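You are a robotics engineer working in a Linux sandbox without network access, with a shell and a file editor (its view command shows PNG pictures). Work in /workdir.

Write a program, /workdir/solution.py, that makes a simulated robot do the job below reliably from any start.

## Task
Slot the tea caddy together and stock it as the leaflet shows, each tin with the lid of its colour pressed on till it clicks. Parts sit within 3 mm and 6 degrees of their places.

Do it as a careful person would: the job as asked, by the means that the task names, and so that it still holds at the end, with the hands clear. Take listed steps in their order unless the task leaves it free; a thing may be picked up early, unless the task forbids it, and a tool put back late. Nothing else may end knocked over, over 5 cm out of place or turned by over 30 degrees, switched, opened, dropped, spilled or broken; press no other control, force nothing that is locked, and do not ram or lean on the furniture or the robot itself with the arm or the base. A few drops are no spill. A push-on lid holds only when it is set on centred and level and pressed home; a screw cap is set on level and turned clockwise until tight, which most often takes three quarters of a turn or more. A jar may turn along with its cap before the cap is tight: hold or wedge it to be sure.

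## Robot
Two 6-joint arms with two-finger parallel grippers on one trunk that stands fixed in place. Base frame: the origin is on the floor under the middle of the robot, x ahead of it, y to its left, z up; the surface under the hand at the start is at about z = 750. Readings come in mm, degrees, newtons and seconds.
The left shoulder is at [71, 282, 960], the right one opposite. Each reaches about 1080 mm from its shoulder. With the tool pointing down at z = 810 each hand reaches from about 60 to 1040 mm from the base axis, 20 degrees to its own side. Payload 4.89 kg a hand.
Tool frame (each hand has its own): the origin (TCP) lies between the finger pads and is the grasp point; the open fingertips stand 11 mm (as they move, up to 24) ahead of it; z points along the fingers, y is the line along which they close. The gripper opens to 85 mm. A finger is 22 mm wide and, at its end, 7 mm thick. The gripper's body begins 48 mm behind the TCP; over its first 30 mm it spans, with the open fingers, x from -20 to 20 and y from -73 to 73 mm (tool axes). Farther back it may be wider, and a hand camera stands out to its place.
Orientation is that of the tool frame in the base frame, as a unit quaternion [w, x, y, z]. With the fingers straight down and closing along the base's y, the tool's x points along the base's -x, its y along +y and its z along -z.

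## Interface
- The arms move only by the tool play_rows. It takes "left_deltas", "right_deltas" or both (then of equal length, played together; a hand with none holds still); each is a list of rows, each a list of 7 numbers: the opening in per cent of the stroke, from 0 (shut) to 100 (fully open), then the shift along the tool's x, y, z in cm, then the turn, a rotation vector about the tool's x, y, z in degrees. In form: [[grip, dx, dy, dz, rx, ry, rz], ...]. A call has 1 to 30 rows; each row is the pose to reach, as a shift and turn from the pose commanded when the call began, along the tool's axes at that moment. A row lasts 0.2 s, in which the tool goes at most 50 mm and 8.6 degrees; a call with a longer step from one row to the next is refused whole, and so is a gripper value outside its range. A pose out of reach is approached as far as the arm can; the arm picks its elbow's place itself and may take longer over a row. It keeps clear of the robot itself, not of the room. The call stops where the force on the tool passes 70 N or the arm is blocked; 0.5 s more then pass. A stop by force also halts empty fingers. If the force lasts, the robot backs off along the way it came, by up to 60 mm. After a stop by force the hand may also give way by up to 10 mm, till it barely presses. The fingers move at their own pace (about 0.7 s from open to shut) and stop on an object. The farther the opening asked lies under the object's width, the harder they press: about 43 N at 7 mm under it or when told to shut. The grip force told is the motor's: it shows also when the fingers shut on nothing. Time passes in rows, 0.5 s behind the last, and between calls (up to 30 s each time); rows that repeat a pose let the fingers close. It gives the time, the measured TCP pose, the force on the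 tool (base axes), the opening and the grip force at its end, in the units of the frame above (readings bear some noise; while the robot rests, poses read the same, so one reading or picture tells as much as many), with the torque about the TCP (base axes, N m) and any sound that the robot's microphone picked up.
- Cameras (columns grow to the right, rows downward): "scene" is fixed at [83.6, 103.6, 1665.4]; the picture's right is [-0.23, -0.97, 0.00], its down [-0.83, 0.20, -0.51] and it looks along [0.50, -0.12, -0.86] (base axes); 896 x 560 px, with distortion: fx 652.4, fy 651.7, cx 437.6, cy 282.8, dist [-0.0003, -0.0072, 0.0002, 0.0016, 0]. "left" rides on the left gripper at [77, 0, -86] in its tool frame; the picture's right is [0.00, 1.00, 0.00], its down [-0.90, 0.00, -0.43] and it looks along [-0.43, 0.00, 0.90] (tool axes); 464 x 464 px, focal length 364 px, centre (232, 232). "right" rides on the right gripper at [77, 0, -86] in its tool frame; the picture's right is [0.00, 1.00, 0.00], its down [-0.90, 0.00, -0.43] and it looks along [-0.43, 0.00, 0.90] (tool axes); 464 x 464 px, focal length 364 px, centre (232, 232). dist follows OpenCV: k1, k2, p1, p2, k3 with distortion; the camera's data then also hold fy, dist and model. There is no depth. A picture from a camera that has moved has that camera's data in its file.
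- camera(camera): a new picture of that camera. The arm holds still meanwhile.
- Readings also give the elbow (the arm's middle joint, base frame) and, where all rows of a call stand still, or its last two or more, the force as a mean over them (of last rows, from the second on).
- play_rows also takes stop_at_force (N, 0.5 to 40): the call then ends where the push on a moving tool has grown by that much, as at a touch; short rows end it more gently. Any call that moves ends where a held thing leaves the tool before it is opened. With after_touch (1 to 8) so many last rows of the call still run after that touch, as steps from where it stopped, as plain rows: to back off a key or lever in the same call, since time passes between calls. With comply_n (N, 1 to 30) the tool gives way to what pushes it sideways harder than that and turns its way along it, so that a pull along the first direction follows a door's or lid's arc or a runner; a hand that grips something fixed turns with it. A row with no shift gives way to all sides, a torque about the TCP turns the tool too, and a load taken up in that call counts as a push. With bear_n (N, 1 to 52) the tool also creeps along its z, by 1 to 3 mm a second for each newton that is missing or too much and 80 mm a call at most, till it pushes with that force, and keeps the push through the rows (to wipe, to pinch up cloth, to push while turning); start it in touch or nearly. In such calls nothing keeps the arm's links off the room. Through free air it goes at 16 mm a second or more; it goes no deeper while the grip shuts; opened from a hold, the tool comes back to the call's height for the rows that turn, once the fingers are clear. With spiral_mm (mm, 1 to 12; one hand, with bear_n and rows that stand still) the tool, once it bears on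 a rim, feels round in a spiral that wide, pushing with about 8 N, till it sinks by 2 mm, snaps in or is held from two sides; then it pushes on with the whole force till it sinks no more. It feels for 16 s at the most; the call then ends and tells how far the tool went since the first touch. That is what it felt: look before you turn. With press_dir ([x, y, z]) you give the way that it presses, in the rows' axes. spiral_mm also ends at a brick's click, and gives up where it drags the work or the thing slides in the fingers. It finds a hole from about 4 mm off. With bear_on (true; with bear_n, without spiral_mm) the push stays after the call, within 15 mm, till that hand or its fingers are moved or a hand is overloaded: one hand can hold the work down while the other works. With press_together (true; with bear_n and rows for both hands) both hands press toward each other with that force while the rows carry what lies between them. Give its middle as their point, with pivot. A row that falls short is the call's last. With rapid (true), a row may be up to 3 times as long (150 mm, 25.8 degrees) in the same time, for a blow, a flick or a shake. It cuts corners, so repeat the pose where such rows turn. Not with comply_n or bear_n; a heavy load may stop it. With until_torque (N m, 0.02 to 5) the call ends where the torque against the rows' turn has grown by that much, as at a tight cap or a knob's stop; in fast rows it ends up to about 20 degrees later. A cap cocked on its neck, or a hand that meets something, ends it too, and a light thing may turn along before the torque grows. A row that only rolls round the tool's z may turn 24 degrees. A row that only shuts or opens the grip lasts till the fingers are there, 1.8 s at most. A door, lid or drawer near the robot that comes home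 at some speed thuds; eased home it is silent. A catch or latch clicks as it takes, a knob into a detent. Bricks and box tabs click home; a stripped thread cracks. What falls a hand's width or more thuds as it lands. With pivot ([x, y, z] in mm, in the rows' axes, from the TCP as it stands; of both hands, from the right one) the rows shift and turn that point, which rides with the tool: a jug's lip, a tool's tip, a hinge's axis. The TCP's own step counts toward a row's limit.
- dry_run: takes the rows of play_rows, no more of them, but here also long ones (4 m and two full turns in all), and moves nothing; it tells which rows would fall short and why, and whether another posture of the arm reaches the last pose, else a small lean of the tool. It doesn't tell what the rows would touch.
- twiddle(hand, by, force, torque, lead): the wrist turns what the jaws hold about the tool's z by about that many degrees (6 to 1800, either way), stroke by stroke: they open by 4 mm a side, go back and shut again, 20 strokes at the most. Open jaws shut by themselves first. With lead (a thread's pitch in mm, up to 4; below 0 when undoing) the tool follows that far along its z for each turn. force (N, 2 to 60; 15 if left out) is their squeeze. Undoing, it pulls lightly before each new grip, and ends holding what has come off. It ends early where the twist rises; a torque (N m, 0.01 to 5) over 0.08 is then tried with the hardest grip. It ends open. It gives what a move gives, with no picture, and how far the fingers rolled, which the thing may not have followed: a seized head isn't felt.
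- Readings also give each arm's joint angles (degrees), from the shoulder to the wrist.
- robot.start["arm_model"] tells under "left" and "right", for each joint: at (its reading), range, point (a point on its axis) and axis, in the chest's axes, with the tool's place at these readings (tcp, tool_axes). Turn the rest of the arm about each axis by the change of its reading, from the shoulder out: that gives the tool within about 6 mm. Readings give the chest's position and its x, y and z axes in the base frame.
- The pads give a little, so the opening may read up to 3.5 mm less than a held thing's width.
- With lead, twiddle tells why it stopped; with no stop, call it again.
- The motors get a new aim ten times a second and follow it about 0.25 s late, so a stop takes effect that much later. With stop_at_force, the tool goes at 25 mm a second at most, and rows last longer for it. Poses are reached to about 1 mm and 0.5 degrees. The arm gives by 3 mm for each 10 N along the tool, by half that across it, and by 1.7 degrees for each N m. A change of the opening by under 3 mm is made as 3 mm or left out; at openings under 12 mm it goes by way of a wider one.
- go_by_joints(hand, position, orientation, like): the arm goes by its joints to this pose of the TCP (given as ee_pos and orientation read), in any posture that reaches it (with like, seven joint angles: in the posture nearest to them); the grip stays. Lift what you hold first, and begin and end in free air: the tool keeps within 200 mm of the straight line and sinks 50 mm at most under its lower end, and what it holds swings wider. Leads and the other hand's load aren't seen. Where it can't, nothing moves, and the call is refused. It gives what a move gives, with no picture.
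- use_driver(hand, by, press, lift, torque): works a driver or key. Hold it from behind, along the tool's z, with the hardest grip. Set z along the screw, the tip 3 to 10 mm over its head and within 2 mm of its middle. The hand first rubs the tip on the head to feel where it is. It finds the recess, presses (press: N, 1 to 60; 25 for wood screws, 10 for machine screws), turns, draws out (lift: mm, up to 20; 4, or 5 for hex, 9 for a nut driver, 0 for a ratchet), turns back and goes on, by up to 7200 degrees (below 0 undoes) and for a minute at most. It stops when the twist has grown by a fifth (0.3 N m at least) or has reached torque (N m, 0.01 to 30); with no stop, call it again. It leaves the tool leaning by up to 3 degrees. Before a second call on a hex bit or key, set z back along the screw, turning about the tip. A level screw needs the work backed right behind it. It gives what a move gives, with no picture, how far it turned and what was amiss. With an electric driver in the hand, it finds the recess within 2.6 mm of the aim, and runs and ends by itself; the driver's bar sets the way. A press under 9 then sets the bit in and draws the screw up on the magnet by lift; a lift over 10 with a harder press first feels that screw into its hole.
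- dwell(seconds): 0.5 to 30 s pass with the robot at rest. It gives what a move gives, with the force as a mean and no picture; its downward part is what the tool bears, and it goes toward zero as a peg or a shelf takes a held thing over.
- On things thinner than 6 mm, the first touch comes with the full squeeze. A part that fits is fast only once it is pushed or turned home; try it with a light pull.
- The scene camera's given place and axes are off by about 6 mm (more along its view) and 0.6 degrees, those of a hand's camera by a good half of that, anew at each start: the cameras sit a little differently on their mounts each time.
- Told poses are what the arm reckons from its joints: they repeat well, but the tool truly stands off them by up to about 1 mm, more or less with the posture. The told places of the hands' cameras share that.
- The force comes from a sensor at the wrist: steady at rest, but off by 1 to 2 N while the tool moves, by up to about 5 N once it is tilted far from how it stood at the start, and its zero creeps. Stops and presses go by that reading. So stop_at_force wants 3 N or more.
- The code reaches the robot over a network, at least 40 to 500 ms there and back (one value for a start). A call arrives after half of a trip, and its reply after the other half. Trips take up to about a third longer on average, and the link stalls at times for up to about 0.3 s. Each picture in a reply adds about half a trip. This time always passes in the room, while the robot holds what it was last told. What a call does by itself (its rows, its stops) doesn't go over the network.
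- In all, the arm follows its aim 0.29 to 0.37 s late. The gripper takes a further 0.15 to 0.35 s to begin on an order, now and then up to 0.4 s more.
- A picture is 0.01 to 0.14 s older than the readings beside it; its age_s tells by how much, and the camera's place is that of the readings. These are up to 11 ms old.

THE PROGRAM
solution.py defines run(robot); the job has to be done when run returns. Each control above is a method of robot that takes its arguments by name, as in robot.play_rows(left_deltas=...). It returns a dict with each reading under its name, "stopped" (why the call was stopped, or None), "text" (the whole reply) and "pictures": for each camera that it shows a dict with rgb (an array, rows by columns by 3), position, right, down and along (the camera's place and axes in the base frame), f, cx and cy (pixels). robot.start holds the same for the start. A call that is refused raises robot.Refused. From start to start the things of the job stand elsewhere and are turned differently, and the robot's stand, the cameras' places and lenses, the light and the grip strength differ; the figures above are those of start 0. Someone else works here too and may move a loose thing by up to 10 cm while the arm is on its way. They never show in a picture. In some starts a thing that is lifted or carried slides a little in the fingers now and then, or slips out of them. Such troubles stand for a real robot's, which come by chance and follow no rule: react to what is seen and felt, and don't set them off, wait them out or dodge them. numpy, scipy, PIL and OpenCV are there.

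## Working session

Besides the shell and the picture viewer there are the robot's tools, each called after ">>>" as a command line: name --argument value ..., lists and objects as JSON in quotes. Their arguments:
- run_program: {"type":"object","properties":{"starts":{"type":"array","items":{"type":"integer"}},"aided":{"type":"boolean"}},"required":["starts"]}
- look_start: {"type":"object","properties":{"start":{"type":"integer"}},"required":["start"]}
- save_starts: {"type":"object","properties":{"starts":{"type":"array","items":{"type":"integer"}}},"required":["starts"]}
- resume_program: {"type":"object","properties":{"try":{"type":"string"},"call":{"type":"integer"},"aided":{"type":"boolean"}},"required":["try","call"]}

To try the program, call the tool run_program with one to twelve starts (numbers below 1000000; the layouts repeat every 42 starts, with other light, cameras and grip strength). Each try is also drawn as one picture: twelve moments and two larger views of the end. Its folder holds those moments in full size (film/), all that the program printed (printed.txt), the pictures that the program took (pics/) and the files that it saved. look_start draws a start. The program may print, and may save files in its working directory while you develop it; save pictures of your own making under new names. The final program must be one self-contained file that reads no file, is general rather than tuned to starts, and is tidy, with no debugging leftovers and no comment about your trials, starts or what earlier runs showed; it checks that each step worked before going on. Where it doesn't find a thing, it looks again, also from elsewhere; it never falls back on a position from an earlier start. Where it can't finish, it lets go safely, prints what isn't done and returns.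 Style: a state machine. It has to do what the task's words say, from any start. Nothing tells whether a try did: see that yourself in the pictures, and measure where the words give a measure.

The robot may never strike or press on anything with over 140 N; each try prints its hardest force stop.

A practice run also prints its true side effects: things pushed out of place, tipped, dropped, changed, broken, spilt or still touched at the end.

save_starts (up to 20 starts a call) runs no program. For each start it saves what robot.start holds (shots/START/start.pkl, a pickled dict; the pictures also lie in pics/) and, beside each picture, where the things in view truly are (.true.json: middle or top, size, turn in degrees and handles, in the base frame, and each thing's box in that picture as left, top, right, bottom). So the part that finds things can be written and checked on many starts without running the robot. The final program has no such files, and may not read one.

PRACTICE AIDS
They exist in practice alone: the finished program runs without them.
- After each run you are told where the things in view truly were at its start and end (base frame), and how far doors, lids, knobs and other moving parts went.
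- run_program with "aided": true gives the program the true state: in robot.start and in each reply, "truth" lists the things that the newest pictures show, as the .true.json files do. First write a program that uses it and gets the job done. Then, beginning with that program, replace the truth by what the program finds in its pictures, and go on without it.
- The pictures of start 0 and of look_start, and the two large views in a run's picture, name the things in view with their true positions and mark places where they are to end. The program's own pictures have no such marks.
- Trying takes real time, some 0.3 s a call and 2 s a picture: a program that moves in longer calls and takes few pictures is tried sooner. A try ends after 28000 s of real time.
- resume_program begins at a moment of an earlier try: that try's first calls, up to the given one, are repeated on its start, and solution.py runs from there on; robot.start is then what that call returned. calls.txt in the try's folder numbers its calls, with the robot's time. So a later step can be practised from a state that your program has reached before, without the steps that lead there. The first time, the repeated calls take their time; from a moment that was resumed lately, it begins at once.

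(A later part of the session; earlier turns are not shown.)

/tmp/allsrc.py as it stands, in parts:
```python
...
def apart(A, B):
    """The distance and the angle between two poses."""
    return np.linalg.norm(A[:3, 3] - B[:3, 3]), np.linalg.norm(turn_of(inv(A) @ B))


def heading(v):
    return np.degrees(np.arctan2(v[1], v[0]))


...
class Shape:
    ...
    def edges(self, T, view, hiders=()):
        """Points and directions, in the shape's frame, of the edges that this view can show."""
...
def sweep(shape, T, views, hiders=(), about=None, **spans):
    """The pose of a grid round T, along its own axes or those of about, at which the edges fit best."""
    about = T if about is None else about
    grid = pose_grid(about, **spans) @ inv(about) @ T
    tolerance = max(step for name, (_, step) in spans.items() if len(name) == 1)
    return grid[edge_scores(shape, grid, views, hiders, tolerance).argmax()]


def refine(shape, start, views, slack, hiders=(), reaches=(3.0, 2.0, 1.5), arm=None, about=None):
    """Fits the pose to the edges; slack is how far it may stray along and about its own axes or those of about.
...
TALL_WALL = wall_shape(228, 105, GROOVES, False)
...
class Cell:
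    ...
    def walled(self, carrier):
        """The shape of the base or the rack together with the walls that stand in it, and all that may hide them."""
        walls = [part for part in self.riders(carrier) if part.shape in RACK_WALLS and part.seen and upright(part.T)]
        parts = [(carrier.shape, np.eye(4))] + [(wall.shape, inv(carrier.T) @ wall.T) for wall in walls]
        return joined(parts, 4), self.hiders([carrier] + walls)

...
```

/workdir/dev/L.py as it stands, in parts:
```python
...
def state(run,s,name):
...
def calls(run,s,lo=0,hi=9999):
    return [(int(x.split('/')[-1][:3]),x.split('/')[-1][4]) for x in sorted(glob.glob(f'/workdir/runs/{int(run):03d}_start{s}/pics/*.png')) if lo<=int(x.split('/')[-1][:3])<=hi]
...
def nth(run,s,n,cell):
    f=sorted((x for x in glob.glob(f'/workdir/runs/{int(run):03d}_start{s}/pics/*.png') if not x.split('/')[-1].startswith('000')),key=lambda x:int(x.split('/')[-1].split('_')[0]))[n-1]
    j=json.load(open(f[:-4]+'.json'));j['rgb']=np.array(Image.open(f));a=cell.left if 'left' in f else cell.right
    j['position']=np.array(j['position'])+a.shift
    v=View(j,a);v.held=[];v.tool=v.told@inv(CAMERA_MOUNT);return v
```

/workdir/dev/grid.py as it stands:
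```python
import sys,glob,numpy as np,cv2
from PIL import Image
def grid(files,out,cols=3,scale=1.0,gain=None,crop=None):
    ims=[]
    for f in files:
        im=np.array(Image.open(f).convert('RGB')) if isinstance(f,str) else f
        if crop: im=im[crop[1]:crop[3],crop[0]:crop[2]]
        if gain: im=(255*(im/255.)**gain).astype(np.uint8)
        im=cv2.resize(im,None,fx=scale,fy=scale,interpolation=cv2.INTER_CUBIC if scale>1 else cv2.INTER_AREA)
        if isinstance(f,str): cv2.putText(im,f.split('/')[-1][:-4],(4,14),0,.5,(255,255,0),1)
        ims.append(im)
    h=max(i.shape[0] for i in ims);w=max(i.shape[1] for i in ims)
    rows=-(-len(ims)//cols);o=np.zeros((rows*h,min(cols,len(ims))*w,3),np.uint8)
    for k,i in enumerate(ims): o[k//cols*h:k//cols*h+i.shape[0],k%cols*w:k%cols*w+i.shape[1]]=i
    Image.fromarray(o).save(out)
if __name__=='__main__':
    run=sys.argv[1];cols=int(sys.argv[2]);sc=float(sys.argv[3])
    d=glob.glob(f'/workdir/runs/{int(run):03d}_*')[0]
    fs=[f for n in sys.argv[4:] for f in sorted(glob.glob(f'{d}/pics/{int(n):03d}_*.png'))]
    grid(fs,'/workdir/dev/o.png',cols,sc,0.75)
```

>>> run_program --starts '[146,151,152,153,154,155,156,157,168,169,170,171]'

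```text
start 146: the program ran to its end; ended at 1425 s after 580 calls; force stops 0; side effects: none; picture: runs/037_start146/film.png
truly, at the start (base frame, mm): caddy base middle [346.0, 359.0, 760.0], turned -3.0 degrees; short wall middle [370.0, 590.0, 785.0], turned 90.0 degrees; short wall middle [404.0, 590.0, 785.0], turned 90.0 degrees; short wall middle [438.0, 590.0, 785.0], turned 90.0 degrees; short wall middle [472.0, 590.0, 785.0], turned 90.0 degrees; long wall middle [336.0, 590.0, 780.0], turned 90.0 degrees; long wall middle [302.0, 590.0, 780.0], turned 90.0 degrees; tall wall middle [268.0, 590.0, 810.0], turned 90.0 degrees; green tea tin middle [660.0, 415.0, 793.0], turned 0.0 degrees; red tea tin middle [786.0, 353.0, 793.0], turned -65.0 degrees; yellow tea tin middle [582.0, 322.0, 793.0], turned -135.0 degrees; white pot middle [629.0, 635.0, 794.0], turned -174.0 degrees; white name clip middle [827.0, 230.0, 760.0], turned 155.0 degrees; brown pot middle [666.0, 556.0, 797.0], turned 94.0 degrees; brown name clip middle [489.0, 229.0, 760.0], turned 43.0 degrees; blue pot middle [583.0, 524.0, 800.0], turned -123.0 degrees
truly, at the end (base frame, mm): caddy base middle [345.0, 360.0, 760.0], turned -2.0 degrees; short wall middle [447.0, 357.0, 787.0], turned 88.0 degrees; short wall middle [379.0, 359.0, 787.0], turned 88.0 degrees; short wall middle [311.0, 361.0, 787.0], turned 88.0 degrees; short wall middle [243.0, 364.0, 787.0], turned 88.0 degrees; long wall middle [343.0, 293.0, 792.0], turned -2.0 degrees; long wall middle [345.0, 360.0, 792.0], turned 178.0 degrees; tall wall middle [347.0, 429.0, 822.0], turned 178.0 degrees; green tea tin middle [277.0, 396.0, 807.0], turned 13.0 degrees; red tea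 tin middle [344.0, 394.0, 807.0], turned -37.0 degrees; yellow tea tin middle [412.0, 391.0, 807.0], turned -137.0 degrees; white pot middle [275.0, 329.0, 814.0], turned 168.0 degrees; white name clip middle [276.0, 295.0, 807.0], turned -2.0 degrees; brown pot middle [343.0, 326.0, 814.0], turned 137.0 degrees; brown name clip middle [343.0, 293.0, 807.0], turned -1.0 degrees; blue pot middle [411.0, 324.0, 814.0], turned -126.0 degrees
The caddy is put together and stocked.
580 calls survey@42 replan@252

start 151: the program ran to its end; ended at 1061 s after 442 calls; force stops 0; side effects: none; picture: runs/037_start151/film.png
truly, at the start (base frame, mm): caddy base middle [491.0, -47.0, 760.0], turned -43.0 degrees; short wall middle [643.0, 120.0, 785.0], turned 45.0 degrees; short wall middle [668.0, 96.0, 785.0], turned 45.0 degrees; short wall middle [692.0, 72.0, 785.0], turned 45.0 degrees; short wall middle [716.0, 48.0, 785.0], turned 45.0 degrees; long wall middle [619.0, 144.0, 780.0], turned 45.0 degrees; long wall middle [595.0, 168.0, 780.0], turned 45.0 degrees; tall wall middle [571.0, 192.0, 810.0], turned 45.0 degrees; green tea tin middle [725.0, -209.0, 793.0], turned -45.0 degrees; red tea tin middle [832.0, 44.0, 787.0], turned -26.0 degrees; yellow tea tin middle [589.0, -332.0, 791.0], turned -91.0 degrees; white pot middle [871.0, -57.0, 794.0], turned 28.0 degrees; white name clip middle [709.0, -281.0, 766.0], turned -74.0 degrees; brown pot middle [951.0, -183.0, 794.0], turned -6.0 degrees; brown name clip middle [459.0, -216.0, 760.0], turned 46.0 degrees; blue pot middle [842.0, -196.0, 800.0], turned 29.0 degrees
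truly, at the end (base frame, mm): caddy base middle [490.0, -45.0, 760.0], turned -44.0 degrees; short wall middle [563.0, -116.0, 787.0], turned 46.0 degrees; short wall middle [514.0, -69.0, 787.0], turned 46.0 degrees; short wall middle [465.0, -22.0, 787.0], turned 46.0 degrees; short wall middle [416.0, 26.0, 787.0], turned 46.0 degrees; long wall middle [442.0, -94.0, 792.0], turned 136.0 degrees; long wall middle [489.0, -45.0, 792.0], turned 136.0 degrees; tall wall middle [536.0, 4.0, 822.0], turned -44.0 degrees; red tea tin middle [832.0, 44.0, 787.0], turned -26.0 degrees; white pot middle [871.0, -57.0, 794.0], turned 28.0 degrees; brown name clip middle [459.0, -216.0, 760.0], turned 46.0 degrees; blue name clip middle [527.0, -260.0, 765.0], turned -4.0 degrees; red tin lid middle [667.0, -134.0, 763.0], turned 44.0 degrees
Not done: tall wall, white name clip, brown name clip, blue name clip, green tin, red tin, yellow tin, green lid, red lid, yellow lid, white pot, brown pot, blue pot (the tall wall does not sit in its place).
442 calls recover@348

start 152: the program ran to its end; ended at 1267 s after 519 calls; force stops 0; side effects: none; picture: runs/037_start152/film.png
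truly, at the start (base frame, mm): caddy base middle [514.0, 161.0, 760.0], turned -42.0 degrees; short wall middle [714.0, 332.0, 785.0], turned 45.0 degrees; short wall middle [738.0, 308.0, 785.0], turned 45.0 degrees; short wall middle [762.0, 284.0, 785.0], turned 45.0 degrees; short wall middle [786.0, 260.0, 785.0], turned 45.0 degrees; long wall middle [690.0, 356.0, 780.0], turned 45.0 degrees; long wall middle [666.0, 380.0, 780.0], turned 45.0 degrees; tall wall middle [642.0, 404.0, 810.0], turned 45.0 degrees; green tea tin middle [795.0, 4.0, 793.0], turned -45.0 degrees; red tea tin middle [893.0, -79.0, 793.0], turned 138.0 degrees; yellow tea tin middle [860.0, -146.0, 790.0], turned 136.0 degrees; white pot middle [986.0, 8.0, 798.0], turned 171.0 degrees; white name clip middle [784.0, -213.0, 764.0], turned -67.0 degrees; brown pot middle [907.0, 266.0, 794.0], turned -149.0 degrees; brown name clip middle [721.0, -199.0, 755.0], turned 172.0 degrees; blue pot middle [796.0, 124.0, 800.0], turned -45.0 degrees
truly, at the end (base frame, mm): caddy base middle [515.0, 162.0, 760.0], turned -42.0 degrees; short wall middle [591.0, 93.0, 787.0], turned 48.0 degrees; short wall middle [541.0, 139.0, 787.0], turned 48.0 degrees; short wall middle [490.0, 184.0, 787.0], turned 48.0 degrees; short wall middle [440.0, 230.0, 787.0], turned 48.0 degrees; long wall middle [470.0, 111.0, 792.0], turned -42.0 degrees; long wall middle [515.0, 161.0, 792.0], turned -42.0 degrees; tall wall middle [561.0, 212.0, 822.0], turned -42.0 degrees; red tea tin middle [539.0, 187.0, 807.0], turned -114.0 degrees; yellow tea tin middle [590.0, 140.0, 807.0], turned -104.0 degrees; white pot middle [443.0, 182.0, 814.0], turned -171.0 degrees; white name clip middle [421.0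, 156.0, 807.0], turned -42.0 degrees; brown pot middle [493.0, 136.0, 814.0], turned -161.0 degrees; brown name clip middle [470.0, 112.0, 807.0], turned 138.0 degrees; blue pot middle [544.0, 90.0, 814.0], turned -42.0 degrees; green tin lid middle [489.0, 232.0, 843.0], turned 107.0 degrees
The caddy is put together and stocked.
519 calls survey@42

start 153: the program ran to its end; ended at 1130 s after 477 calls; force stops 0; side effects: none; picture: runs/037_start153/film.png
truly, at the start (base frame, mm): caddy base middle [500.0, 136.0, 760.0], turned -49.0 degrees; short wall middle [679.0, 297.0, 785.0], turned 45.0 degrees; short wall middle [703.0, 273.0, 785.0], turned 45.0 degrees; short wall middle [727.0, 249.0, 785.0], turned 45.0 degrees; short wall middle [751.0, 225.0, 785.0], turned 45.0 degrees; long wall middle [655.0, 321.0, 780.0], turned 45.0 degrees; long wall middle [631.0, 345.0, 780.0], turned 45.0 degrees; tall wall middle [607.0, 369.0, 810.0], turned 45.0 degrees; green tea tin middle [760.0, -32.0, 793.0], turned -45.0 degrees; red tea tin middle [872.0, -163.0, 787.0], turned -114.0 degrees; yellow tea tin middle [700.0, 28.0, 793.0], turned -45.0 degrees; white pot middle [942.0, 122.0, 794.0], turned 47.0 degrees; white name clip middle [945.0, -94.0, 760.0], turned 173.0 degrees; brown pot middle [890.0, 181.0, 794.0], turned -109.0 degrees; brown name clip middle [781.0, 163.0, 760.0], turned 159.0 degrees; blue pot middle [861.0, -25.0, 800.0], turned -65.0 degrees
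truly, at the end (base frame, mm): caddy base middle [500.0, 136.0, 760.0], turned -49.0 degrees; short wall middle [568.0, 59.0, 787.0], turned 41.0 degrees; short wall middle [523.0, 110.0, 787.0], turned 41.0 degrees; short wall middle [478.0, 161.0, 787.0], turned 41.0 degrees; short wall middle [433.0, 212.0, 787.0], turned 41.0 degrees; long wall middle [450.0, 90.0, 792.0], turned 132.0 degrees; long wall middle [500.0, 136.0, 792.0], turned 131.0 degrees; tall wall middle [551.0, 181.0, 822.0], turned 131.0 degrees; green tea tin middle [482.0, 209.0, 807.0], turned -49.0 degrees; red tea tin middle [525.0, 157.0, 807.0], turned -28.0 degrees; yellow tea tin middle [572.0, 106.0, 807.0], turned -80.0 degrees; white pot middle [430.0, 164.0, 814.0], turned 89.0 degrees; white name clip middle [405.0, 142.0, 807.0], turned 132.0 degrees; brown pot middle [475.0, 113.0, 814.0], turned -142.0 degrees; brown name clip middle [449.0, 91.0, 807.0], turned 131.0 degrees; blue pot middle [519.0, 62.0, 814.0], turned -69.0 degrees
The caddy is put together and stocked.
477 calls

start 154: the program ran to its end; ended at 1089 s after 507 calls; force stops 0; side effects: none; picture: runs/037_start154/film.png
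truly, at the start (base frame, mm): caddy base middle [474.0, -50.0, 760.0], turned -45.0 degrees; short wall middle [643.0, 120.0, 785.0], turned 45.0 degrees; short wall middle [668.0, 96.0, 785.0], turned 45.0 degrees; short wall middle [692.0, 72.0, 785.0], turned 45.0 degrees; short wall middle [716.0, 48.0, 785.0], turned 45.0 degrees; long wall middle [619.0, 144.0, 780.0], turned 45.0 degrees; long wall middle [595.0, 168.0, 780.0], turned 45.0 degrees; tall wall middle [571.0, 192.0, 810.0], turned 45.0 degrees; green tea tin middle [716.0, -206.0, 793.0], turned -48.0 degrees; red tea tin middle [840.0, -304.0, 787.0], turned -103.0 degrees; yellow tea tin middle [769.0, -113.0, 793.0], turned -67.0 degrees; white pot middle [824.0, 24.0, 794.0], turned -153.0 degrees; white name clip middle [583.0, -335.0, 764.0], turned -147.0 degrees; brown pot middle [843.0, -169.0, 800.0], turned 40.0 degrees; brown name clip middle [527.0, -281.0, 755.0], turned -90.0 degrees; blue pot middle [749.0, -25.0, 797.0], turned 65.0 degrees
truly, at the end (base frame, mm): caddy base middle [474.0, -50.0, 760.0], turned -45.0 degrees; short wall middle [547.0, -121.0, 787.0], turned 45.0 degrees; short wall middle [499.0, -74.0, 787.0], turned 45.0 degrees; short wall middle [451.0, -26.0, 787.0], turned 45.0 degrees; short wall middle [402.0, 22.0, 787.0], turned 45.0 degrees; long wall middle [427.0, -98.0, 792.0], turned -45.0 degrees; long wall middle [475.0, -50.0, 792.0], turned 135.0 degrees; tall wall middle [523.0, -2.0, 822.0], turned -45.0 degrees; green tea tin middle [451.0, 22.0, 807.0], turned -18.0 degrees; red tea tin middle [499.0, -25.0, 807.0], turned 19.0 degrees; yellow tea tin middle [547.0, -74.0, 807.0], turned -22.0 degrees; white pot middle [403.0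, -27.0, 814.0], turned -153.0 degrees; white name clip middle [379.0, -51.0, 808.0], turned 135.0 degrees; brown pot middle [451.0, -74.0, 814.0], turned -5.0 degrees; brown name clip middle [426.0, -98.0, 808.0], turned -45.0 degrees; blue pot middle [499.0, -122.0, 814.0], turned 20.0 degrees
The caddy is put together and stocked.
507 calls recover@409

start 155: the program ran to its end; ended at 1077 s after 485 calls; force stops 0; side effects: none; picture: runs/037_start155/film.png
truly, at the start (base frame, mm): caddy base middle [510.0, -8.0, 760.0], turned -41.0 degrees; short wall middle [683.0, 164.0, 785.0], turned 43.0 degrees; short wall middle [706.0, 138.0, 785.0], turned 43.0 degrees; short wall middle [729.0, 113.0, 785.0], turned 43.0 degrees; short wall middle [752.0, 88.0, 785.0], turned 43.0 degrees; long wall middle [660.0, 189.0, 780.0], turned 43.0 degrees; long wall middle [637.0, 214.0, 780.0], turned 43.0 degrees; tall wall middle [614.0, 239.0, 810.0], turned 43.0 degrees; green tea tin middle [745.0, -169.0, 793.0], turned -45.0 degrees; red tea tin middle [770.0, -408.0, 787.0], turned 82.0 degrees; yellow tea tin middle [924.0, 4.0, 787.0], turned 94.0 degrees; white pot middle [815.0, 34.0, 794.0], turned -175.0 degrees; white name clip middle [690.0, -375.0, 760.0], turned 131.0 degrees; brown pot middle [965.0, -94.0, 794.0], turned 77.0 degrees; brown name clip middle [581.0, -214.0, 770.0], turned -45.0 degrees; blue pot middle [842.0, -181.0, 800.0], turned -8.0 degrees
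truly, at the end (base frame, mm): caddy base middle [511.0, -7.0, 760.0], turned -41.0 degrees; short wall middle [589.0, -74.0, 787.0], turned 49.0 degrees; short wall middle [537.0, -30.0, 787.0], turned 49.0 degrees; short wall middle [486.0, 15.0, 787.0], turned 49.0 degrees; short wall middle [435.0, 60.0, 787.0], turned 49.0 degrees; long wall middle [467.0, -59.0, 792.0], turned -41.0 degrees; long wall middle [512.0, -7.0, 792.0], turned -41.0 degrees; tall wall middle [556.0, 44.0, 822.0], turned -41.0 degrees; green tea tin middle [483.0, 63.0, 807.0], turned -11.0 degrees; red tea tin middle [534.0, 18.0, 807.0], turned -155.0 degrees; yellow tea tin middle [586.0, -27.0, 807.0], turned 173.0 degrees; white pot middle [438.0, 12.0, 814.0], turned 174.0 degrees; white name clip middle [416.0, -14.0, 807.0], turned 139.0 degrees; brown pot middle [489.0, -33.0, 814.0], turned -174.0 degrees; brown name clip middle [467.0, -58.0, 807.0], turned -41.0 degrees; blue pot middle [541.0, -77.0, 814.0], turned 116.0 degrees
The caddy is put together and stocked.
485 calls

start 156: the program ran to its end; ended at 878 s after 414 calls; force stops 0; side effects: none; picture: runs/037_start156/film.png
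truly, at the start (base frame, mm): caddy base middle [445.0, 92.0, 760.0], turned -49.0 degrees; short wall middle [637.0, 258.0, 785.0], turned 40.0 degrees; short wall middle [659.0, 232.0, 785.0], turned 40.0 degrees; short wall middle [681.0, 206.0, 785.0], turned 40.0 degrees; short wall middle [703.0, 180.0, 785.0], turned 40.0 degrees; long wall middle [614.0, 284.0, 780.0], turned 40.0 degrees; long wall middle [592.0, 310.0, 780.0], turned 40.0 degrees; tall wall middle [570.0, 336.0, 810.0], turned 40.0 degrees; green tea tin middle [725.0, -67.0, 793.0], turned -45.0 degrees; red tea tin middle [929.0, 66.0, 787.0], turned -130.0 degrees; yellow tea tin middle [536.0, -148.0, 790.0], turned -55.0 degrees; white pot middle [585.0, -55.0, 800.0], turned 125.0 degrees; white name clip middle [754.0, -143.0, 766.0], turned -116.0 degrees; brown pot middle [836.0, 167.0, 794.0], turned 60.0 degrees; brown name clip middle [602.0, -214.0, 760.0], turned -97.0 degrees; blue pot middle [760.0, 85.0, 798.0], turned -148.0 degrees
truly, at the end (base frame, mm): caddy base middle [446.0, 93.0, 760.0], turned -49.0 degrees; short wall middle [513.0, 16.0, 787.0], turned 41.0 degrees; short wall middle [469.0, 67.0, 787.0], turned 41.0 degrees; short wall middle [424.0, 118.0, 787.0], turned 41.0 degrees; short wall middle [379.0, 169.0, 787.0], turned 41.0 degrees; long wall middle [395.0, 47.0, 792.0], turned -49.0 degrees; long wall middle [447.0, 93.0, 792.0], turned -49.0 degrees; tall wall middle [497.0, 137.0, 822.0], turned -49.0 degrees; green tea tin middle [428.0, 166.0, 807.0], turned -49.0 degrees; red tea tin middle [473.0, 114.0, 807.0], turned -88.0 degrees; yellow tea tin middle [517.0, 63.0, 807.0], turned -74.0 degrees; white pot middle [376.0, 121.0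, 814.0], turned 106.0 degrees; white name clip middle [351.0, 98.0, 807.0], turned -49.0 degrees; brown pot middle [420.0, 69.0, 814.0], turned 86.0 degrees; brown name clip middle [395.0, 48.0, 807.0], turned -49.0 degrees; blue pot middle [465.0, 19.0, 814.0], turned -122.0 degrees
The caddy is put together and stocked.
414 calls

start 157: the program ran to its end; ended at 966 s after 445 calls; force stops 0; side effects: none; picture: runs/037_start157/film.png
truly, at the start (base frame, mm): caddy base middle [439.0, 135.0, 760.0], turned -41.0 degrees; short wall middle [608.0, 296.0, 785.0], turned 40.0 degrees; short wall middle [629.0, 269.0, 785.0], turned 40.0 degrees; short wall middle [651.0, 243.0, 785.0], turned 40.0 degrees; short wall middle [673.0, 217.0, 785.0], turned 40.0 degrees; long wall middle [586.0, 322.0, 780.0], turned 40.0 degrees; long wall middle [564.0, 348.0, 780.0], turned 40.0 degrees; tall wall middle [542.0, 374.0, 810.0], turned 40.0 degrees; green tea tin middle [689.0, -32.0, 793.0], turned -45.0 degrees; red tea tin middle [888.0, 136.0, 787.0], turned 63.0 degrees; yellow tea tin middle [762.0, 195.0, 787.0], turned -46.0 degrees; white pot middle [750.0, -100.0, 800.0], turned 143.0 degrees; white name clip middle [693.0, -233.0, 764.0], turned -65.0 degrees; brown pot middle [682.0, 84.0, 800.0], turned -79.0 degrees; brown name clip middle [649.0, -256.0, 760.0], turned -47.0 degrees; blue pot middle [803.0, -47.0, 800.0], turned -158.0 degrees
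truly, at the end (base frame, mm): caddy base middle [439.0, 135.0, 760.0], turned -41.0 degrees; short wall middle [516.0, 68.0, 787.0], turned 49.0 degrees; short wall middle [465.0, 113.0, 787.0], turned 49.0 degrees; short wall middle [414.0, 158.0, 787.0], turned 49.0 degrees; short wall middle [363.0, 203.0, 787.0], turned 49.0 degrees; long wall middle [395.0, 84.0, 792.0], turned -41.0 degrees; long wall middle [440.0, 135.0, 792.0], turned -41.0 degrees; tall wall middle [485.0, 187.0, 822.0], turned -42.0 degrees; green tea tin middle [411.0, 206.0, 807.0], turned -41.0 degrees; red tea tin middle [462.0, 160.0, 807.0], turned 66.0 degrees; yellow tea tin middle [514.0, 115.0, 807.0], turned -118.0 degrees; white pot middle [367.0, 155.0, 814.0], turned 102.0 degrees; white name clip middle [345.0, 129.0, 807.0], turned -41.0 degrees; brown pot middle [418.0, 110.0, 814.0], turned -45.0 degrees; brown name clip middle [395.0, 84.0, 807.0], turned -41.0 degrees; blue pot middle [468.0, 65.0, 814.0], turned -125.0 degrees
The caddy is put together and stocked.
445 calls

start 168: the program ran to its end; ended at 974 s after 431 calls; force stops 0; side effects: none; picture: runs/037_start168/film.png
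truly, at the start (base frame, mm): caddy base middle [447.0, 103.0, 760.0], turned -50.0 degrees; short wall middle [643.0, 262.0, 785.0], turned 45.0 degrees; short wall middle [668.0, 238.0, 785.0], turned 45.0 degrees; short wall middle [692.0, 214.0, 785.0], turned 45.0 degrees; short wall middle [716.0, 189.0, 785.0], turned 45.0 degrees; long wall middle [619.0, 286.0, 780.0], turned 45.0 degrees; long wall middle [595.0, 310.0, 780.0], turned 45.0 degrees; tall wall middle [571.0, 334.0, 810.0], turned 45.0 degrees; green tea tin middle [714.0, -70.0, 793.0], turned -44.0 degrees; red tea tin middle [828.0, -173.0, 790.0], turned -58.0 degrees; yellow tea tin middle [653.0, -11.0, 793.0], turned -44.0 degrees; white pot middle [901.0, 123.0, 794.0], turned 40.0 degrees; white name clip middle [572.0, -199.0, 755.0], turned -84.0 degrees; brown pot middle [725.0, -303.0, 794.0], turned -48.0 degrees; brown name clip middle [870.0, -28.0, 764.0], turned 27.0 degrees; blue pot middle [649.0, -141.0, 800.0], turned 117.0 degrees
truly, at the end (base frame, mm): caddy base middle [446.0, 103.0, 760.0], turned -50.0 degrees; short wall middle [512.0, 24.0, 787.0], turned 40.0 degrees; short wall middle [468.0, 76.0, 787.0], turned 40.0 degrees; short wall middle [425.0, 129.0, 787.0], turned 40.0 degrees; short wall middle [382.0, 181.0, 787.0], turned 40.0 degrees; long wall middle [394.0, 59.0, 792.0], turned 130.0 degrees; long wall middle [447.0, 102.0, 792.0], turned 129.0 degrees; tall wall middle [499.0, 146.0, 822.0], turned 129.0 degrees; green tea tin middle [430.0, 177.0, 807.0], turned -45.0 degrees; red tea tin middle [473.0, 124.0, 807.0], turned 41.0 degrees; yellow tea tin middle [517.0, 71.0, 807.0], turned -81.0 degrees; white pot middle [377.0,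 133.0, 814.0], turned 34.0 degrees; white name clip middle [351.0, 111.0, 807.0], turned -50.0 degrees; brown pot middle [420.0, 80.0, 814.0], turned 52.0 degrees; brown name clip middle [394.0, 60.0, 807.0], turned -51.0 degrees; blue pot middle [464.0, 28.0, 814.0], turned 127.0 degrees
The caddy is put together and stocked.
431 calls

start 169: the program ran to its end; ended at 881 s after 416 calls; force stops 0; side effects: none; picture: runs/037_start169/film.png
truly, at the start (base frame, mm): caddy base middle [518.0, 65.0, 760.0], turned -44.0 degrees; short wall middle [677.0, 228.0, 785.0], turned 48.0 degrees; short wall middle [702.0, 205.0, 785.0], turned 48.0 degrees; short wall middle [728.0, 183.0, 785.0], turned 48.0 degrees; short wall middle [753.0, 160.0, 785.0], turned 48.0 degrees; long wall middle [652.0, 251.0, 780.0], turned 48.0 degrees; long wall middle [627.0, 274.0, 780.0], turned 48.0 degrees; tall wall middle [601.0, 296.0, 810.0], turned 48.0 degrees; green tea tin middle [760.0, -103.0, 793.0], turned -45.0 degrees; red tea tin middle [678.0, -25.0, 793.0], turned 115.0 degrees; yellow tea tin middle [843.0, -38.0, 793.0], turned -132.0 degrees; white pot middle [869.0, 69.0, 794.0], turned -163.0 degrees; white name clip middle [796.0, 3.0, 766.0], turned 22.0 degrees; brown pot middle [983.0, 18.0, 794.0], turned 120.0 degrees; brown name clip middle [771.0, -270.0, 766.0], turned 114.0 degrees; blue pot middle [915.0, -197.0, 794.0], turned 19.0 degrees
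truly, at the end (base frame, mm): caddy base middle [518.0, 64.0, 760.0], turned -44.0 degrees; short wall middle [591.0, -7.0, 787.0], turned 46.0 degrees; short wall middle [543.0, 41.0, 787.0], turned 46.0 degrees; short wall middle [494.0, 88.0, 787.0], turned 46.0 degrees; short wall middle [445.0, 135.0, 787.0], turned 46.0 degrees; long wall middle [471.0, 15.0, 792.0], turned 136.0 degrees; long wall middle [518.0, 64.0, 792.0], turned 136.0 degrees; tall wall middle [566.0, 113.0, 822.0], turned 136.0 degrees; green tea tin middle [494.0, 136.0, 807.0], turned -44.0 degrees; red tea tin middle [543.0, 89.0, 807.0], turned 101.0 degrees; yellow tea tin middle [591.0, 42.0, 807.0], turned -86.0 degrees; white pot middle [446.0, 88.0, 814.0], turned -162.0 degrees; white name clip middle [422.0, 63.0, 807.0], turned -44.0 degrees; brown pot middle [494.0, 38.0, 814.0], turned -165.0 degrees; brown name clip middle [471.0, 15.0, 807.0], turned 136.0 degrees; blue pot middle [544.0, -8.0, 814.0], turned 139.0 degrees
The caddy is put together and stocked.
416 calls

start 170: the program ran to its end; ended at 952 s after 412 calls; force stops 0; side effects: none; picture: runs/037_start170/film.png
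truly, at the start (base frame, mm): caddy base middle [448.0, 216.0, 760.0], turned -45.0 degrees; short wall middle [608.0, 368.0, 785.0], turned 45.0 degrees; short wall middle [632.0, 344.0, 785.0], turned 45.0 degrees; short wall middle [656.0, 320.0, 785.0], turned 45.0 degrees; short wall middle [680.0, 296.0, 785.0], turned 45.0 degrees; long wall middle [584.0, 392.0, 780.0], turned 45.0 degrees; long wall middle [560.0, 416.0, 780.0], turned 45.0 degrees; tall wall middle [536.0, 440.0, 810.0], turned 45.0 degrees; green tea tin middle [689.0, 39.0, 793.0], turned -45.0 degrees; red tea tin middle [797.0, 25.0, 793.0], turned 161.0 degrees; yellow tea tin middle [900.0, 226.0, 787.0], turned 110.0 degrees; white pot middle [707.0, -191.0, 794.0], turned 109.0 degrees; white name clip middle [556.0, -35.0, 766.0], turned 158.0 degrees; brown pot middle [721.0, 128.0, 800.0], turned 120.0 degrees; brown name clip middle [572.0, -116.0, 760.0], turned 140.0 degrees; blue pot middle [694.0, -64.0, 800.0], turned 48.0 degrees
truly, at the end (base frame, mm): caddy base middle [447.0, 215.0, 760.0], turned -45.0 degrees; short wall middle [520.0, 143.0, 787.0], turned 45.0 degrees; short wall middle [472.0, 191.0, 787.0], turned 45.0 degrees; short wall middle [424.0, 239.0, 787.0], turned 45.0 degrees; short wall middle [376.0, 287.0, 787.0], turned 45.0 degrees; long wall middle [400.0, 166.0, 792.0], turned -45.0 degrees; long wall middle [448.0, 215.0, 792.0], turned 135.0 degrees; tall wall middle [496.0, 263.0, 822.0], turned 135.0 degrees; green tea tin middle [424.0, 287.0, 807.0], turned -43.0 degrees; red tea tin middle [472.0, 239.0, 807.0], turned 147.0 degrees; yellow tea tin middle [521.0, 191.0, 807.0], turned 110.0 degrees; white pot middle [375.0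, 238.0, 814.0], turned 169.0 degrees; white name clip middle [352.0, 215.0, 807.0], turned 135.0 degrees; brown pot middle [424.0, 190.0, 814.0], turned 90.0 degrees; brown name clip middle [399.0, 167.0, 807.0], turned 135.0 degrees; blue pot middle [472.0, 142.0, 814.0], turned 48.0 degrees
The caddy is put together and stocked.
412 calls replan@156

start 171: the program ran to its end; ended at 1224 s after 563 calls; force stops 0; side effects: none; picture: runs/037_start171/film.png
truly, at the start (base frame, mm): caddy base middle [480.0, 70.0, 760.0], turned -37.0 degrees; short wall middle [679.0, 226.0, 785.0], turned 45.0 degrees; short wall middle [703.0, 202.0, 785.0], turned 45.0 degrees; short wall middle [727.0, 178.0, 785.0], turned 45.0 degrees; short wall middle [751.0, 154.0, 785.0], turned 45.0 degrees; long wall middle [655.0, 250.0, 780.0], turned 45.0 degrees; long wall middle [631.0, 274.0, 780.0], turned 45.0 degrees; tall wall middle [607.0, 298.0, 810.0], turned 45.0 degrees; green tea tin middle [752.0, -93.0, 793.0], turned -47.0 degrees; red tea tin middle [803.0, -292.0, 787.0], turned 27.0 degrees; yellow tea tin middle [912.0, -192.0, 787.0], turned -140.0 degrees; white pot middle [617.0, -72.0, 800.0], turned -133.0 degrees; white name clip middle [638.0, -250.0, 758.0], turned -10.0 degrees; brown pot middle [816.0, 92.0, 794.0], turned -70.0 degrees; brown name clip middle [715.0, -26.0, 766.0], turned -33.0 degrees; blue pot middle [776.0, -17.0, 800.0], turned 44.0 degrees
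truly, at the end (base frame, mm): caddy base middle [480.0, 70.0, 760.0], turned -37.0 degrees; short wall middle [508.0, 49.0, 787.0], turned 53.0 degrees; short wall middle [562.0, 8.0, 787.0], turned 53.0 degrees; short wall middle [454.0, 90.0, 787.0], turned 53.0 degrees; short wall middle [400.0, 131.0, 787.0], turned 53.0 degrees; long wall middle [440.0, 15.0, 792.0], turned 143.0 degrees; long wall middle [481.0, 69.0, 792.0], turned 143.0 degrees; tall wall middle [522.0, 124.0, 822.0], turned -37.0 degrees; green tea tin middle [448.0, 138.0, 807.0], turned -54.0 degrees; red tea tin middle [502.0, 96.0, 807.0], turned 155.0 degrees; yellow tea tin middle [556.0, 56.0, 807.0], turned -178.0 degrees; white pot middle [406.0, 83.0, 814.0], turned -155.0 degrees; white name clip middle [385.0, 57.0, 807.0], turned -37.0 degrees; brown pot middle [460.0, 43.0, 814.0], turned -47.0 degrees; brown name clip middle [439.0, 16.0, 807.0], turned -37.0 degrees; blue pot middle [515.0, 1.0, 814.0], turned 36.0 degrees
The caddy is put together and stocked.
563 calls recover@111 survey@114 replan@364 recover@433 replan@463
```

```bash
cd /workdir && python dev/sum.py 37 | cut -c1-420; awk '/sight tall wall/{f=1} f' runs/037_start151/log.txt | cut -c1-160 | head -70; head -24 runs/037_start151/log.txt | grep -E "calib|balance"
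```

```text
037_start146 worst 2.2 stopovers 1: survey@42 None; replan@252 white name clip; relocate base [1.9, 0.1]; green tin off 2.1,-0.0,0.0; green tin off 2.1,0.0,0.0; green lid off 1.8,0.0,0.0; red lid off 1.8,0.0,0.0; red lid off 2.2,0.0,0.0; red lid off 3.0,0.0,0.0; yellow lid off 3.2,0.0,0.0; yellow lid off 2.5,0.0,0.0
037_start151 worst 0 stopovers 1: tall wall grope; tall wall off 4.9,-0.0,0.1; tall wall 219 stopped in row 2 (left hand): it sank and bears again, or is held from two sid; tall wall off 5.1,-0.1,0.1; tall wall 241 stopped in row 2 (left hand): it sank and bears again, or is held from two sid; tall wall off 5.1,-0.0,0.6; tall wall 263 stopped in row 2 (left hand): it sank and bears again, or is held from two sid; tal
037_start152 worst 1.3 stopovers 3: survey@42 None; blue name clip off 2.1,0.0,0.1
037_start153 worst 1.0 stopovers 4: short wall off 1.8,4.6,3.6
037_start154 worst 1.5 stopovers 2: red tin off 2.1,0.0,0.0; red lid off 2.8,0.0,0.0; recover@409 fingers missed red lid
037_start155 worst 1.4 stopovers 1: yellow tin off 1.8,0.0,0.0; brown pot off 2.4,0.0,0.0; blue pot off 1.7,0.0,0.0
037_start156 worst 1.3 stopovers 1: 
037_start157 worst 1.5 stopovers 2: amiss white pot; red lid off 2.6,0.0,0.0
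037_start168 worst 0.8 stopovers 2: 
037_start169 worst 1.6 stopovers 1: 
037_start170 worst 1.1 stopovers 1: replan@156 tall wall
037_start171 worst 1.0 stopovers 6: recover@111 short wall slipped; survey@114 short wall?; [0.87  90]; replan@364 blue name clip; recover@433 fingers missed yellow tin; replan@463 green lid
sight tall wall call 149 pic 45 t 313 
   fit tall wall 1 0.92 [0.7, 0.2]
   plan left STOPOVER 4.6 lean 0 open 16.0
   fit_level 1 0.99 [0.7, 0.1]
   fit tall wall 2 0.94 [0.6, 0.2]
   fit_held [-0.0, -0.2, 0.4]
   feel 6 True 0.1 [0.3, -0.1, 0.6]
   fit tall wall 1 0.86 [1.2, 0.2]
sight long wall call 165 pic 49 t 345 
   fit long wall 1 0.98 [0.3, 0.3]
   plan left final 5.4 lean 0 open 16.0
   fit_level 1 1.0 [0.2, 0.0]
   fit long wall 2 0.99 [0.2, 0.2]
   fit_held [-0.0, -0.4, 0.8]
   feel 7 True 12.8 [-2.8, 2.1, -0.5]
   feel 22 False 2.5 [0.5, -0.5, 2.4]
   fit_level 1 0.9 [0.1, 0.1]
   fit long wall 1 0.93 [1.5, 0.7]
   error [0.0, -0.0, 0.0] True
sight tall wall call 181 pic 53 t 379 
   fit tall wall 1 0.89 [0.2, 0.2]
   plan left final 5.2 lean 0 open 16.0
   fit_level 1 0.99 [0.9, 0.1]
   fit tall wall 2 0.94 [0.7, 0.2]
   fit_held [-0.0, 1.5, -1.2]
   feel 7 True 25.4 [0.4, -0.2, -0.7]
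   STOP 194 None []
   feel 6 True 8.1 [-0.2, -5.8, 0.3]
   feel 22 True 8.0 [-0.2, -5.2, 1.3]
   follow base True [2.4, 0.6]
   fit_level 1 0.7 [0.5, 0.0]
   fit tall wall 1 0.86 [4.7, 0.3]
   fit_level 2 0.69 [0.5, 0.0]
   fit tall wall 2 0.85 [5.2, 0.1]
   error [4.9, -0.0, 0.1] False
sight tall wall call 206 pic 58 t 450 
   fit tall wall 1 0.86 [0.5, 0.2]
   plan left final 4.6 lean 0 open 16.0
   fit_level 1 0.96 [0.2, 0.1]
   fit tall wall 2 0.9 [0.6, 0.4]
   fit_held [-0.0, 0.1, -0.0]
   feel 7 True 21.8 [-0.3, 0.1, 1.4]
   STOP 219 stopped in row 2 (left hand): it sank and bears again, or is held from two sides; the commanded pose is now the measured one []
   feel 6 True -0.5 [0.1, 0.1, 1.9]
   feel 22 True -0.5 [0.4, -0.7, 0.6]
   fit_level 1 0.69 [0.2, 0.0]
   fit tall wall 1 0.85 [1.9, 0.3]
   fit_level 2 0.7 [0.2, 0.0]
   fit tall wall 2 0.85 [1.8, 0.1]
   error [5.1, -0.1, 0.1] False
sight tall wall call 228 pic 63 t 504 
   fit tall wall 1 0.87 [0.4, 0.2]
   plan left final 4.6 lean 0 open 16.0
   fit_level 1 0.97 [0.3, 0.1]
   fit tall wall 2 0.92 [0.5, 0.2]
   fit_held [-0.0, -0.1, 0.2]
   feel 7 True 21.8 [-0.5, -0.2, 1.5]
   STOP 241 stopped in row 2 (left hand): it sank and bears again, or is held from two sides; the commanded pose is now the measured one []
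   feel 6 True -0.3 [-0.4, -0.4, 0.6]
   feel 22 True -0.3 [0.4, -0.6, 0.9]
   fit_level 1 0.55 [0.7, 0.0]
   fit tall wall 1 0.86 [0.6, 0.8]
   fit_level 2 0.62 [0.7, 0.1]
   fit tall wall 2 0.84 [1.2, 0.6]
   error [5.1, -0.0, 0.6] False
sight tall wall call 250 pic 68 t 559 
   fit tall wall 1 0.87 [0.7, 0.2]
   plan left final 4.6 lean 1 open 16.0
   fit_level 1 0.99 [0.6, 0.1]
   fit tall wall 2 0.92 [0.4, 0.2]
   calibrate left [2.0, -2.0, -3.4, 0.3, -0.2, -0.1] [0.0, 0.0, 0.0]
   balance left [0.968 1.022 1.009]
   balance right [0.799 1.043 1.159]
   calibrate right [2.5, 2.7, 5.5, -0.3, -0.1, -0.2] [0.3, 0.2, -0.3]
```

```bash
cd /workdir/dev && grep -n -E "follow|relocate|^sight|error" ../runs/037_start151/log.txt | head -60 | cut -c1-100 | tail -42; cat > t1.py <<'E'
from L import *
for f in sorted(glob.glob('/workdir/runs/037_start151/state_*_sight.pkl')):
    j=state(37,151,f);c=j.cell
    t=[p for p in c.parts if p.shape is TALL_WALL][0]
    print(f[-19:],c.base.T[:3,3],round(heading(c.base.T[:3,0]),2),'tall',t.middle,round(heading(t.T[:3,0]),1))
E
python t1.py
```

```text
19:sight short wall call 52 pic 24 t 115 
29:   error [0.0, -0.0, 0.0] True
30:sight short wall call 73 pic 28 t 161 
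40:   error [0.0, 0.0, 0.0] True
41:sight short wall call 92 pic 32 t 197 
51:   error [0.0, 0.0, 0.0] True
52:sight short wall call 111 pic 36 t 233 
62:   error [0.0, 0.0, 0.0] True
63:sight long wall call 130 pic 40 t 270 
73:   error [0.0, -0.0, 0.0] True
74:sight long wall call 147 pic 44 t 309 
76:sight tall wall call 149 pic 45 t 313 
84:sight long wall call 165 pic 49 t 345 
94:   error [0.0, -0.0, 0.0] True
95:sight tall wall call 181 pic 53 t 379 
105:   follow base True [2.4, 0.6]
110:   error [4.9, -0.0, 0.1] False
111:sight tall wall call 206 pic 58 t 450 
125:   error [5.1, -0.1, 0.1] False
126:sight tall wall call 228 pic 63 t 504 
140:   error [5.1, -0.0, 0.6] False
141:sight tall wall call 250 pic 68 t 559 
155:   error [5.0, -0.0, 0.9] False
156:sight tall wall call 272 pic 73 t 613 
170:   error [3.9, -0.0, 0.7] False
171:sight tall wall call 294 pic 78 t 666 
187:   error [5.2, -0.0, 0.3] False
188:sight tall wall call 318 pic 83 t 738 
202:   error [4.8, 0.1, 0.7] False
203:sight tall wall call 340 pic 88 t 793 
210:sight tall wall call 349 pic 90 t 814 
216:   follow base True [0.8, 0.0]
221:   follow base True [1.1, 0.0]
226:   error [4.6, 0.2, 0.9] False
227:sight tall wall call 370 pic 95 t 865 
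241:   error [4.8, -0.2, 0.0] False
242:sight tall wall call 392 pic 100 t 920 
256:   error [4.8, -0.0, 0.4] False
257:sight tall wall call 414 pic 105 t 976 
273:   error [5.0, -0.2, 0.3] False
274:sight tall wall call 438 pic 110 t 1048 
state_052_sight.pkl [490.83 -47.52 748.72] -42.91 tall [571.51 191.44 809.14] 45.1
state_073_sight.pkl [491.06 -47.08 748.72] -43.14 tall [570.97 191.49 809.14] 45.1
state_092_sight.pkl [490.71 -47.35 748.72] -43.1 tall [571.07 191.54 809.14] 45.1
state_111_sight.pkl [490.5  -47.44 748.72] -43.17 tall [571.33 191.46 809.14] 45.1
state_130_sight.pkl [490.2  -47.76 748.72] -43.31 tall [571.03 191.74 809.14] 45.1
state_147_sight.pkl [490.5  -47.92 748.72] -43.26 tall [570.82 191.57 809.14] 45.1
state_149_sight.pkl [490.5  -47.92 748.72] -43.26 tall [571.13 191.6  809.14] 45.1
state_165_sight.pkl [490.5  -47.92 748.72] -43.26 tall [667.38  95.73 809.49] -134.9
state_181_sight.pkl [490.62 -47.76 748.72] -43.28 tall [667.3   96.17 809.49] -134.8
state_206_sight.pkl [493.54 -47.83 748.72] -43.7 tall [536.61   4.36 821.11] 136.3
state_228_sight.pkl [493.52 -48.86 748.72] -43.74 tall [536.8    3.84 821.07] -43.8
state_250_sight.pkl [493.33 -48.46 748.72] -43.75 tall [536.47   3.95 821.13] -43.8
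state_272_sight.pkl [492.93 -48.52 748.72] -43.75 tall [536.14   3.86 821.14] -44.0
state_294_sight.pkl [493.05 -48.78 748.72] -43.74 tall [537.03   2.87 821.11] -43.8
state_318_sight.pkl [493.4  -48.79 748.72] -43.74 tall [536.48   3.8  821.11] -43.7
state_340_sight.pkl [493.3  -48.8  748.72] -43.75 tall [536.64   3.46 821.23] -43.8
state_349_sight.pkl [493.31 -48.65 748.72] -43.76 tall [540.37   0.54 821.15] -43.8
state_370_sight.pkl [493.76 -49.   748.72] -43.78 tall [537.14   2.97 821.36] -43.9
state_392_sight.pkl [493.47 -48.9  748.72] -43.75 tall [536.78   3.34 820.9 ] -43.7
state_414_sight.pkl [493.12 -48.96 748.72] -43.76 tall [537.05   3.82 821.12] -43.8
state_438_sight.pkl [493.13 -48.95 748.72] -43.78 tall [536.38   3.45 820.94] -44.0
```

```bash
cd /workdir/dev && cat > t1.py <<'E'
from L import *
import time
for name,n in (('*_check',0),):
    fs=sorted(glob.glob('/workdir/runs/037_start151/state_*_check.pkl'))
    for f in fs:
        k=int(f.split('state_')[1][:3])
        if not 190<k<260: continue
        j=state(37,151,f);c=j.cell
        pn=sum(1 for l in open('/workdir/runs/037_start151/calls.txt') if 'camera' in l and int(l.split()[0])<=k)
        for m in (1,2):
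            v=nth(37,151,pn+m,c)
            shape,hid=c.walled(c.base)
            t0=time.time()
            T,s=refine(shape,c.base.T,[v],(1,1,0,0,0,.4),hid,(4,2.5,1.5));t1=time.time()
            S=sweep(shape,c.base.T,[v],hid,x=(7.5,1.25),y=(7.5,1.25),rz=(1,.5))
            T2,s2=refine(shape,S,[v],(1,1,0,0,0,.4),hid,(2.5,1.5))
            print(k,m,len(shape.solids),T[:2,3],round(s,2),'|',T2[:2,3],round(s2,2),round(t1-t0,2),round(time.time()-t1,2))
E
python t1.py
```

```text
201 1 7 [493.54 -47.83] 0.69 | [490.09 -44.52] 0.9 0.06 0.06
201 2 7 [489.64 -44.94] 0.86 | [489.63 -44.88] 0.85 0.05 0.06
223 1 7 [493.56 -48.81] 0.7 | [489.98 -45.4 ] 0.94 0.05 0.06
223 2 7 [493.3  -49.09] 0.64 | [489.7  -45.64] 0.88 0.05 0.05
245 1 7 [493.33 -48.46] 0.7 | [489.8  -45.09] 0.9 0.06 0.06
245 2 7 [492.92 -48.62] 0.64 | [489.32 -45.18] 0.9 0.05 0.06
```

```bash
cd /workdir/dev && cat > t2.py <<'E'
from L import *
from multiprocessing import Pool
def one(d):
    run,s=int(d.split('/')[-1][:3]),int(d.split('start')[1]);out=[]
    cams=[int(l.split()[0]) for l in open(d+'/calls.txt') if 'camera' in l]
    for f in sorted(glob.glob(d+'/state_*_check.pkl')):
        k=int(f.split('state_')[1][:3]);j=state(run,s,f);c=j.cell
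        if not j.final: continue
        pn=sum(1 for x in cams if x<=k)
        try: v=nth(run,s,pn+1,c)
        except Exception: continue
        v.opening=j.arm.opening
        shape,hid=c.walled(c.base)
        if len(shape.edges(c.base.T,v,hid)[0])<40: continue
        T,s1=refine(shape,c.base.T,[v],(1,1,0,0,0,.4),hid,(4,2.5,1.5))
        S=sweep(shape,c.base.T,[v],hid,x=(7.5,1.25),y=(7.5,1.25),rz=(1,.5))
        T2,s2=refine(shape,S,[v],(1,1,0,0,0,.4),hid,(2.5,1.5))
        out.append((run,s,k,j.thing.name,s1,s2,apart(T,T2)[0],apart(T,c.base.T)[0]))
    return out
ds=sorted(glob.glob('/workdir/runs/03[5-7]_*'))
with Pool(2) as p: R=sum(p.map(one,ds),[])
print(len(R),np.percentile([r[4] for r in R],[1,5,25,50,95]))
for r in R:
    if r[6]>1.5 and r[5]>r[4]-.1 and (r[0],r[1])!=(37,151): print(*r[:4],np.array(r[4:]))
E
time python t2.py
```

```text
702 [0.68 0.75 0.87 0.91 0.99]
36 148 75 short wall [0.87 0.88 6.88 0.64]
real	1m17.842s
user	2m12.654s
sys	0m2.508s
```

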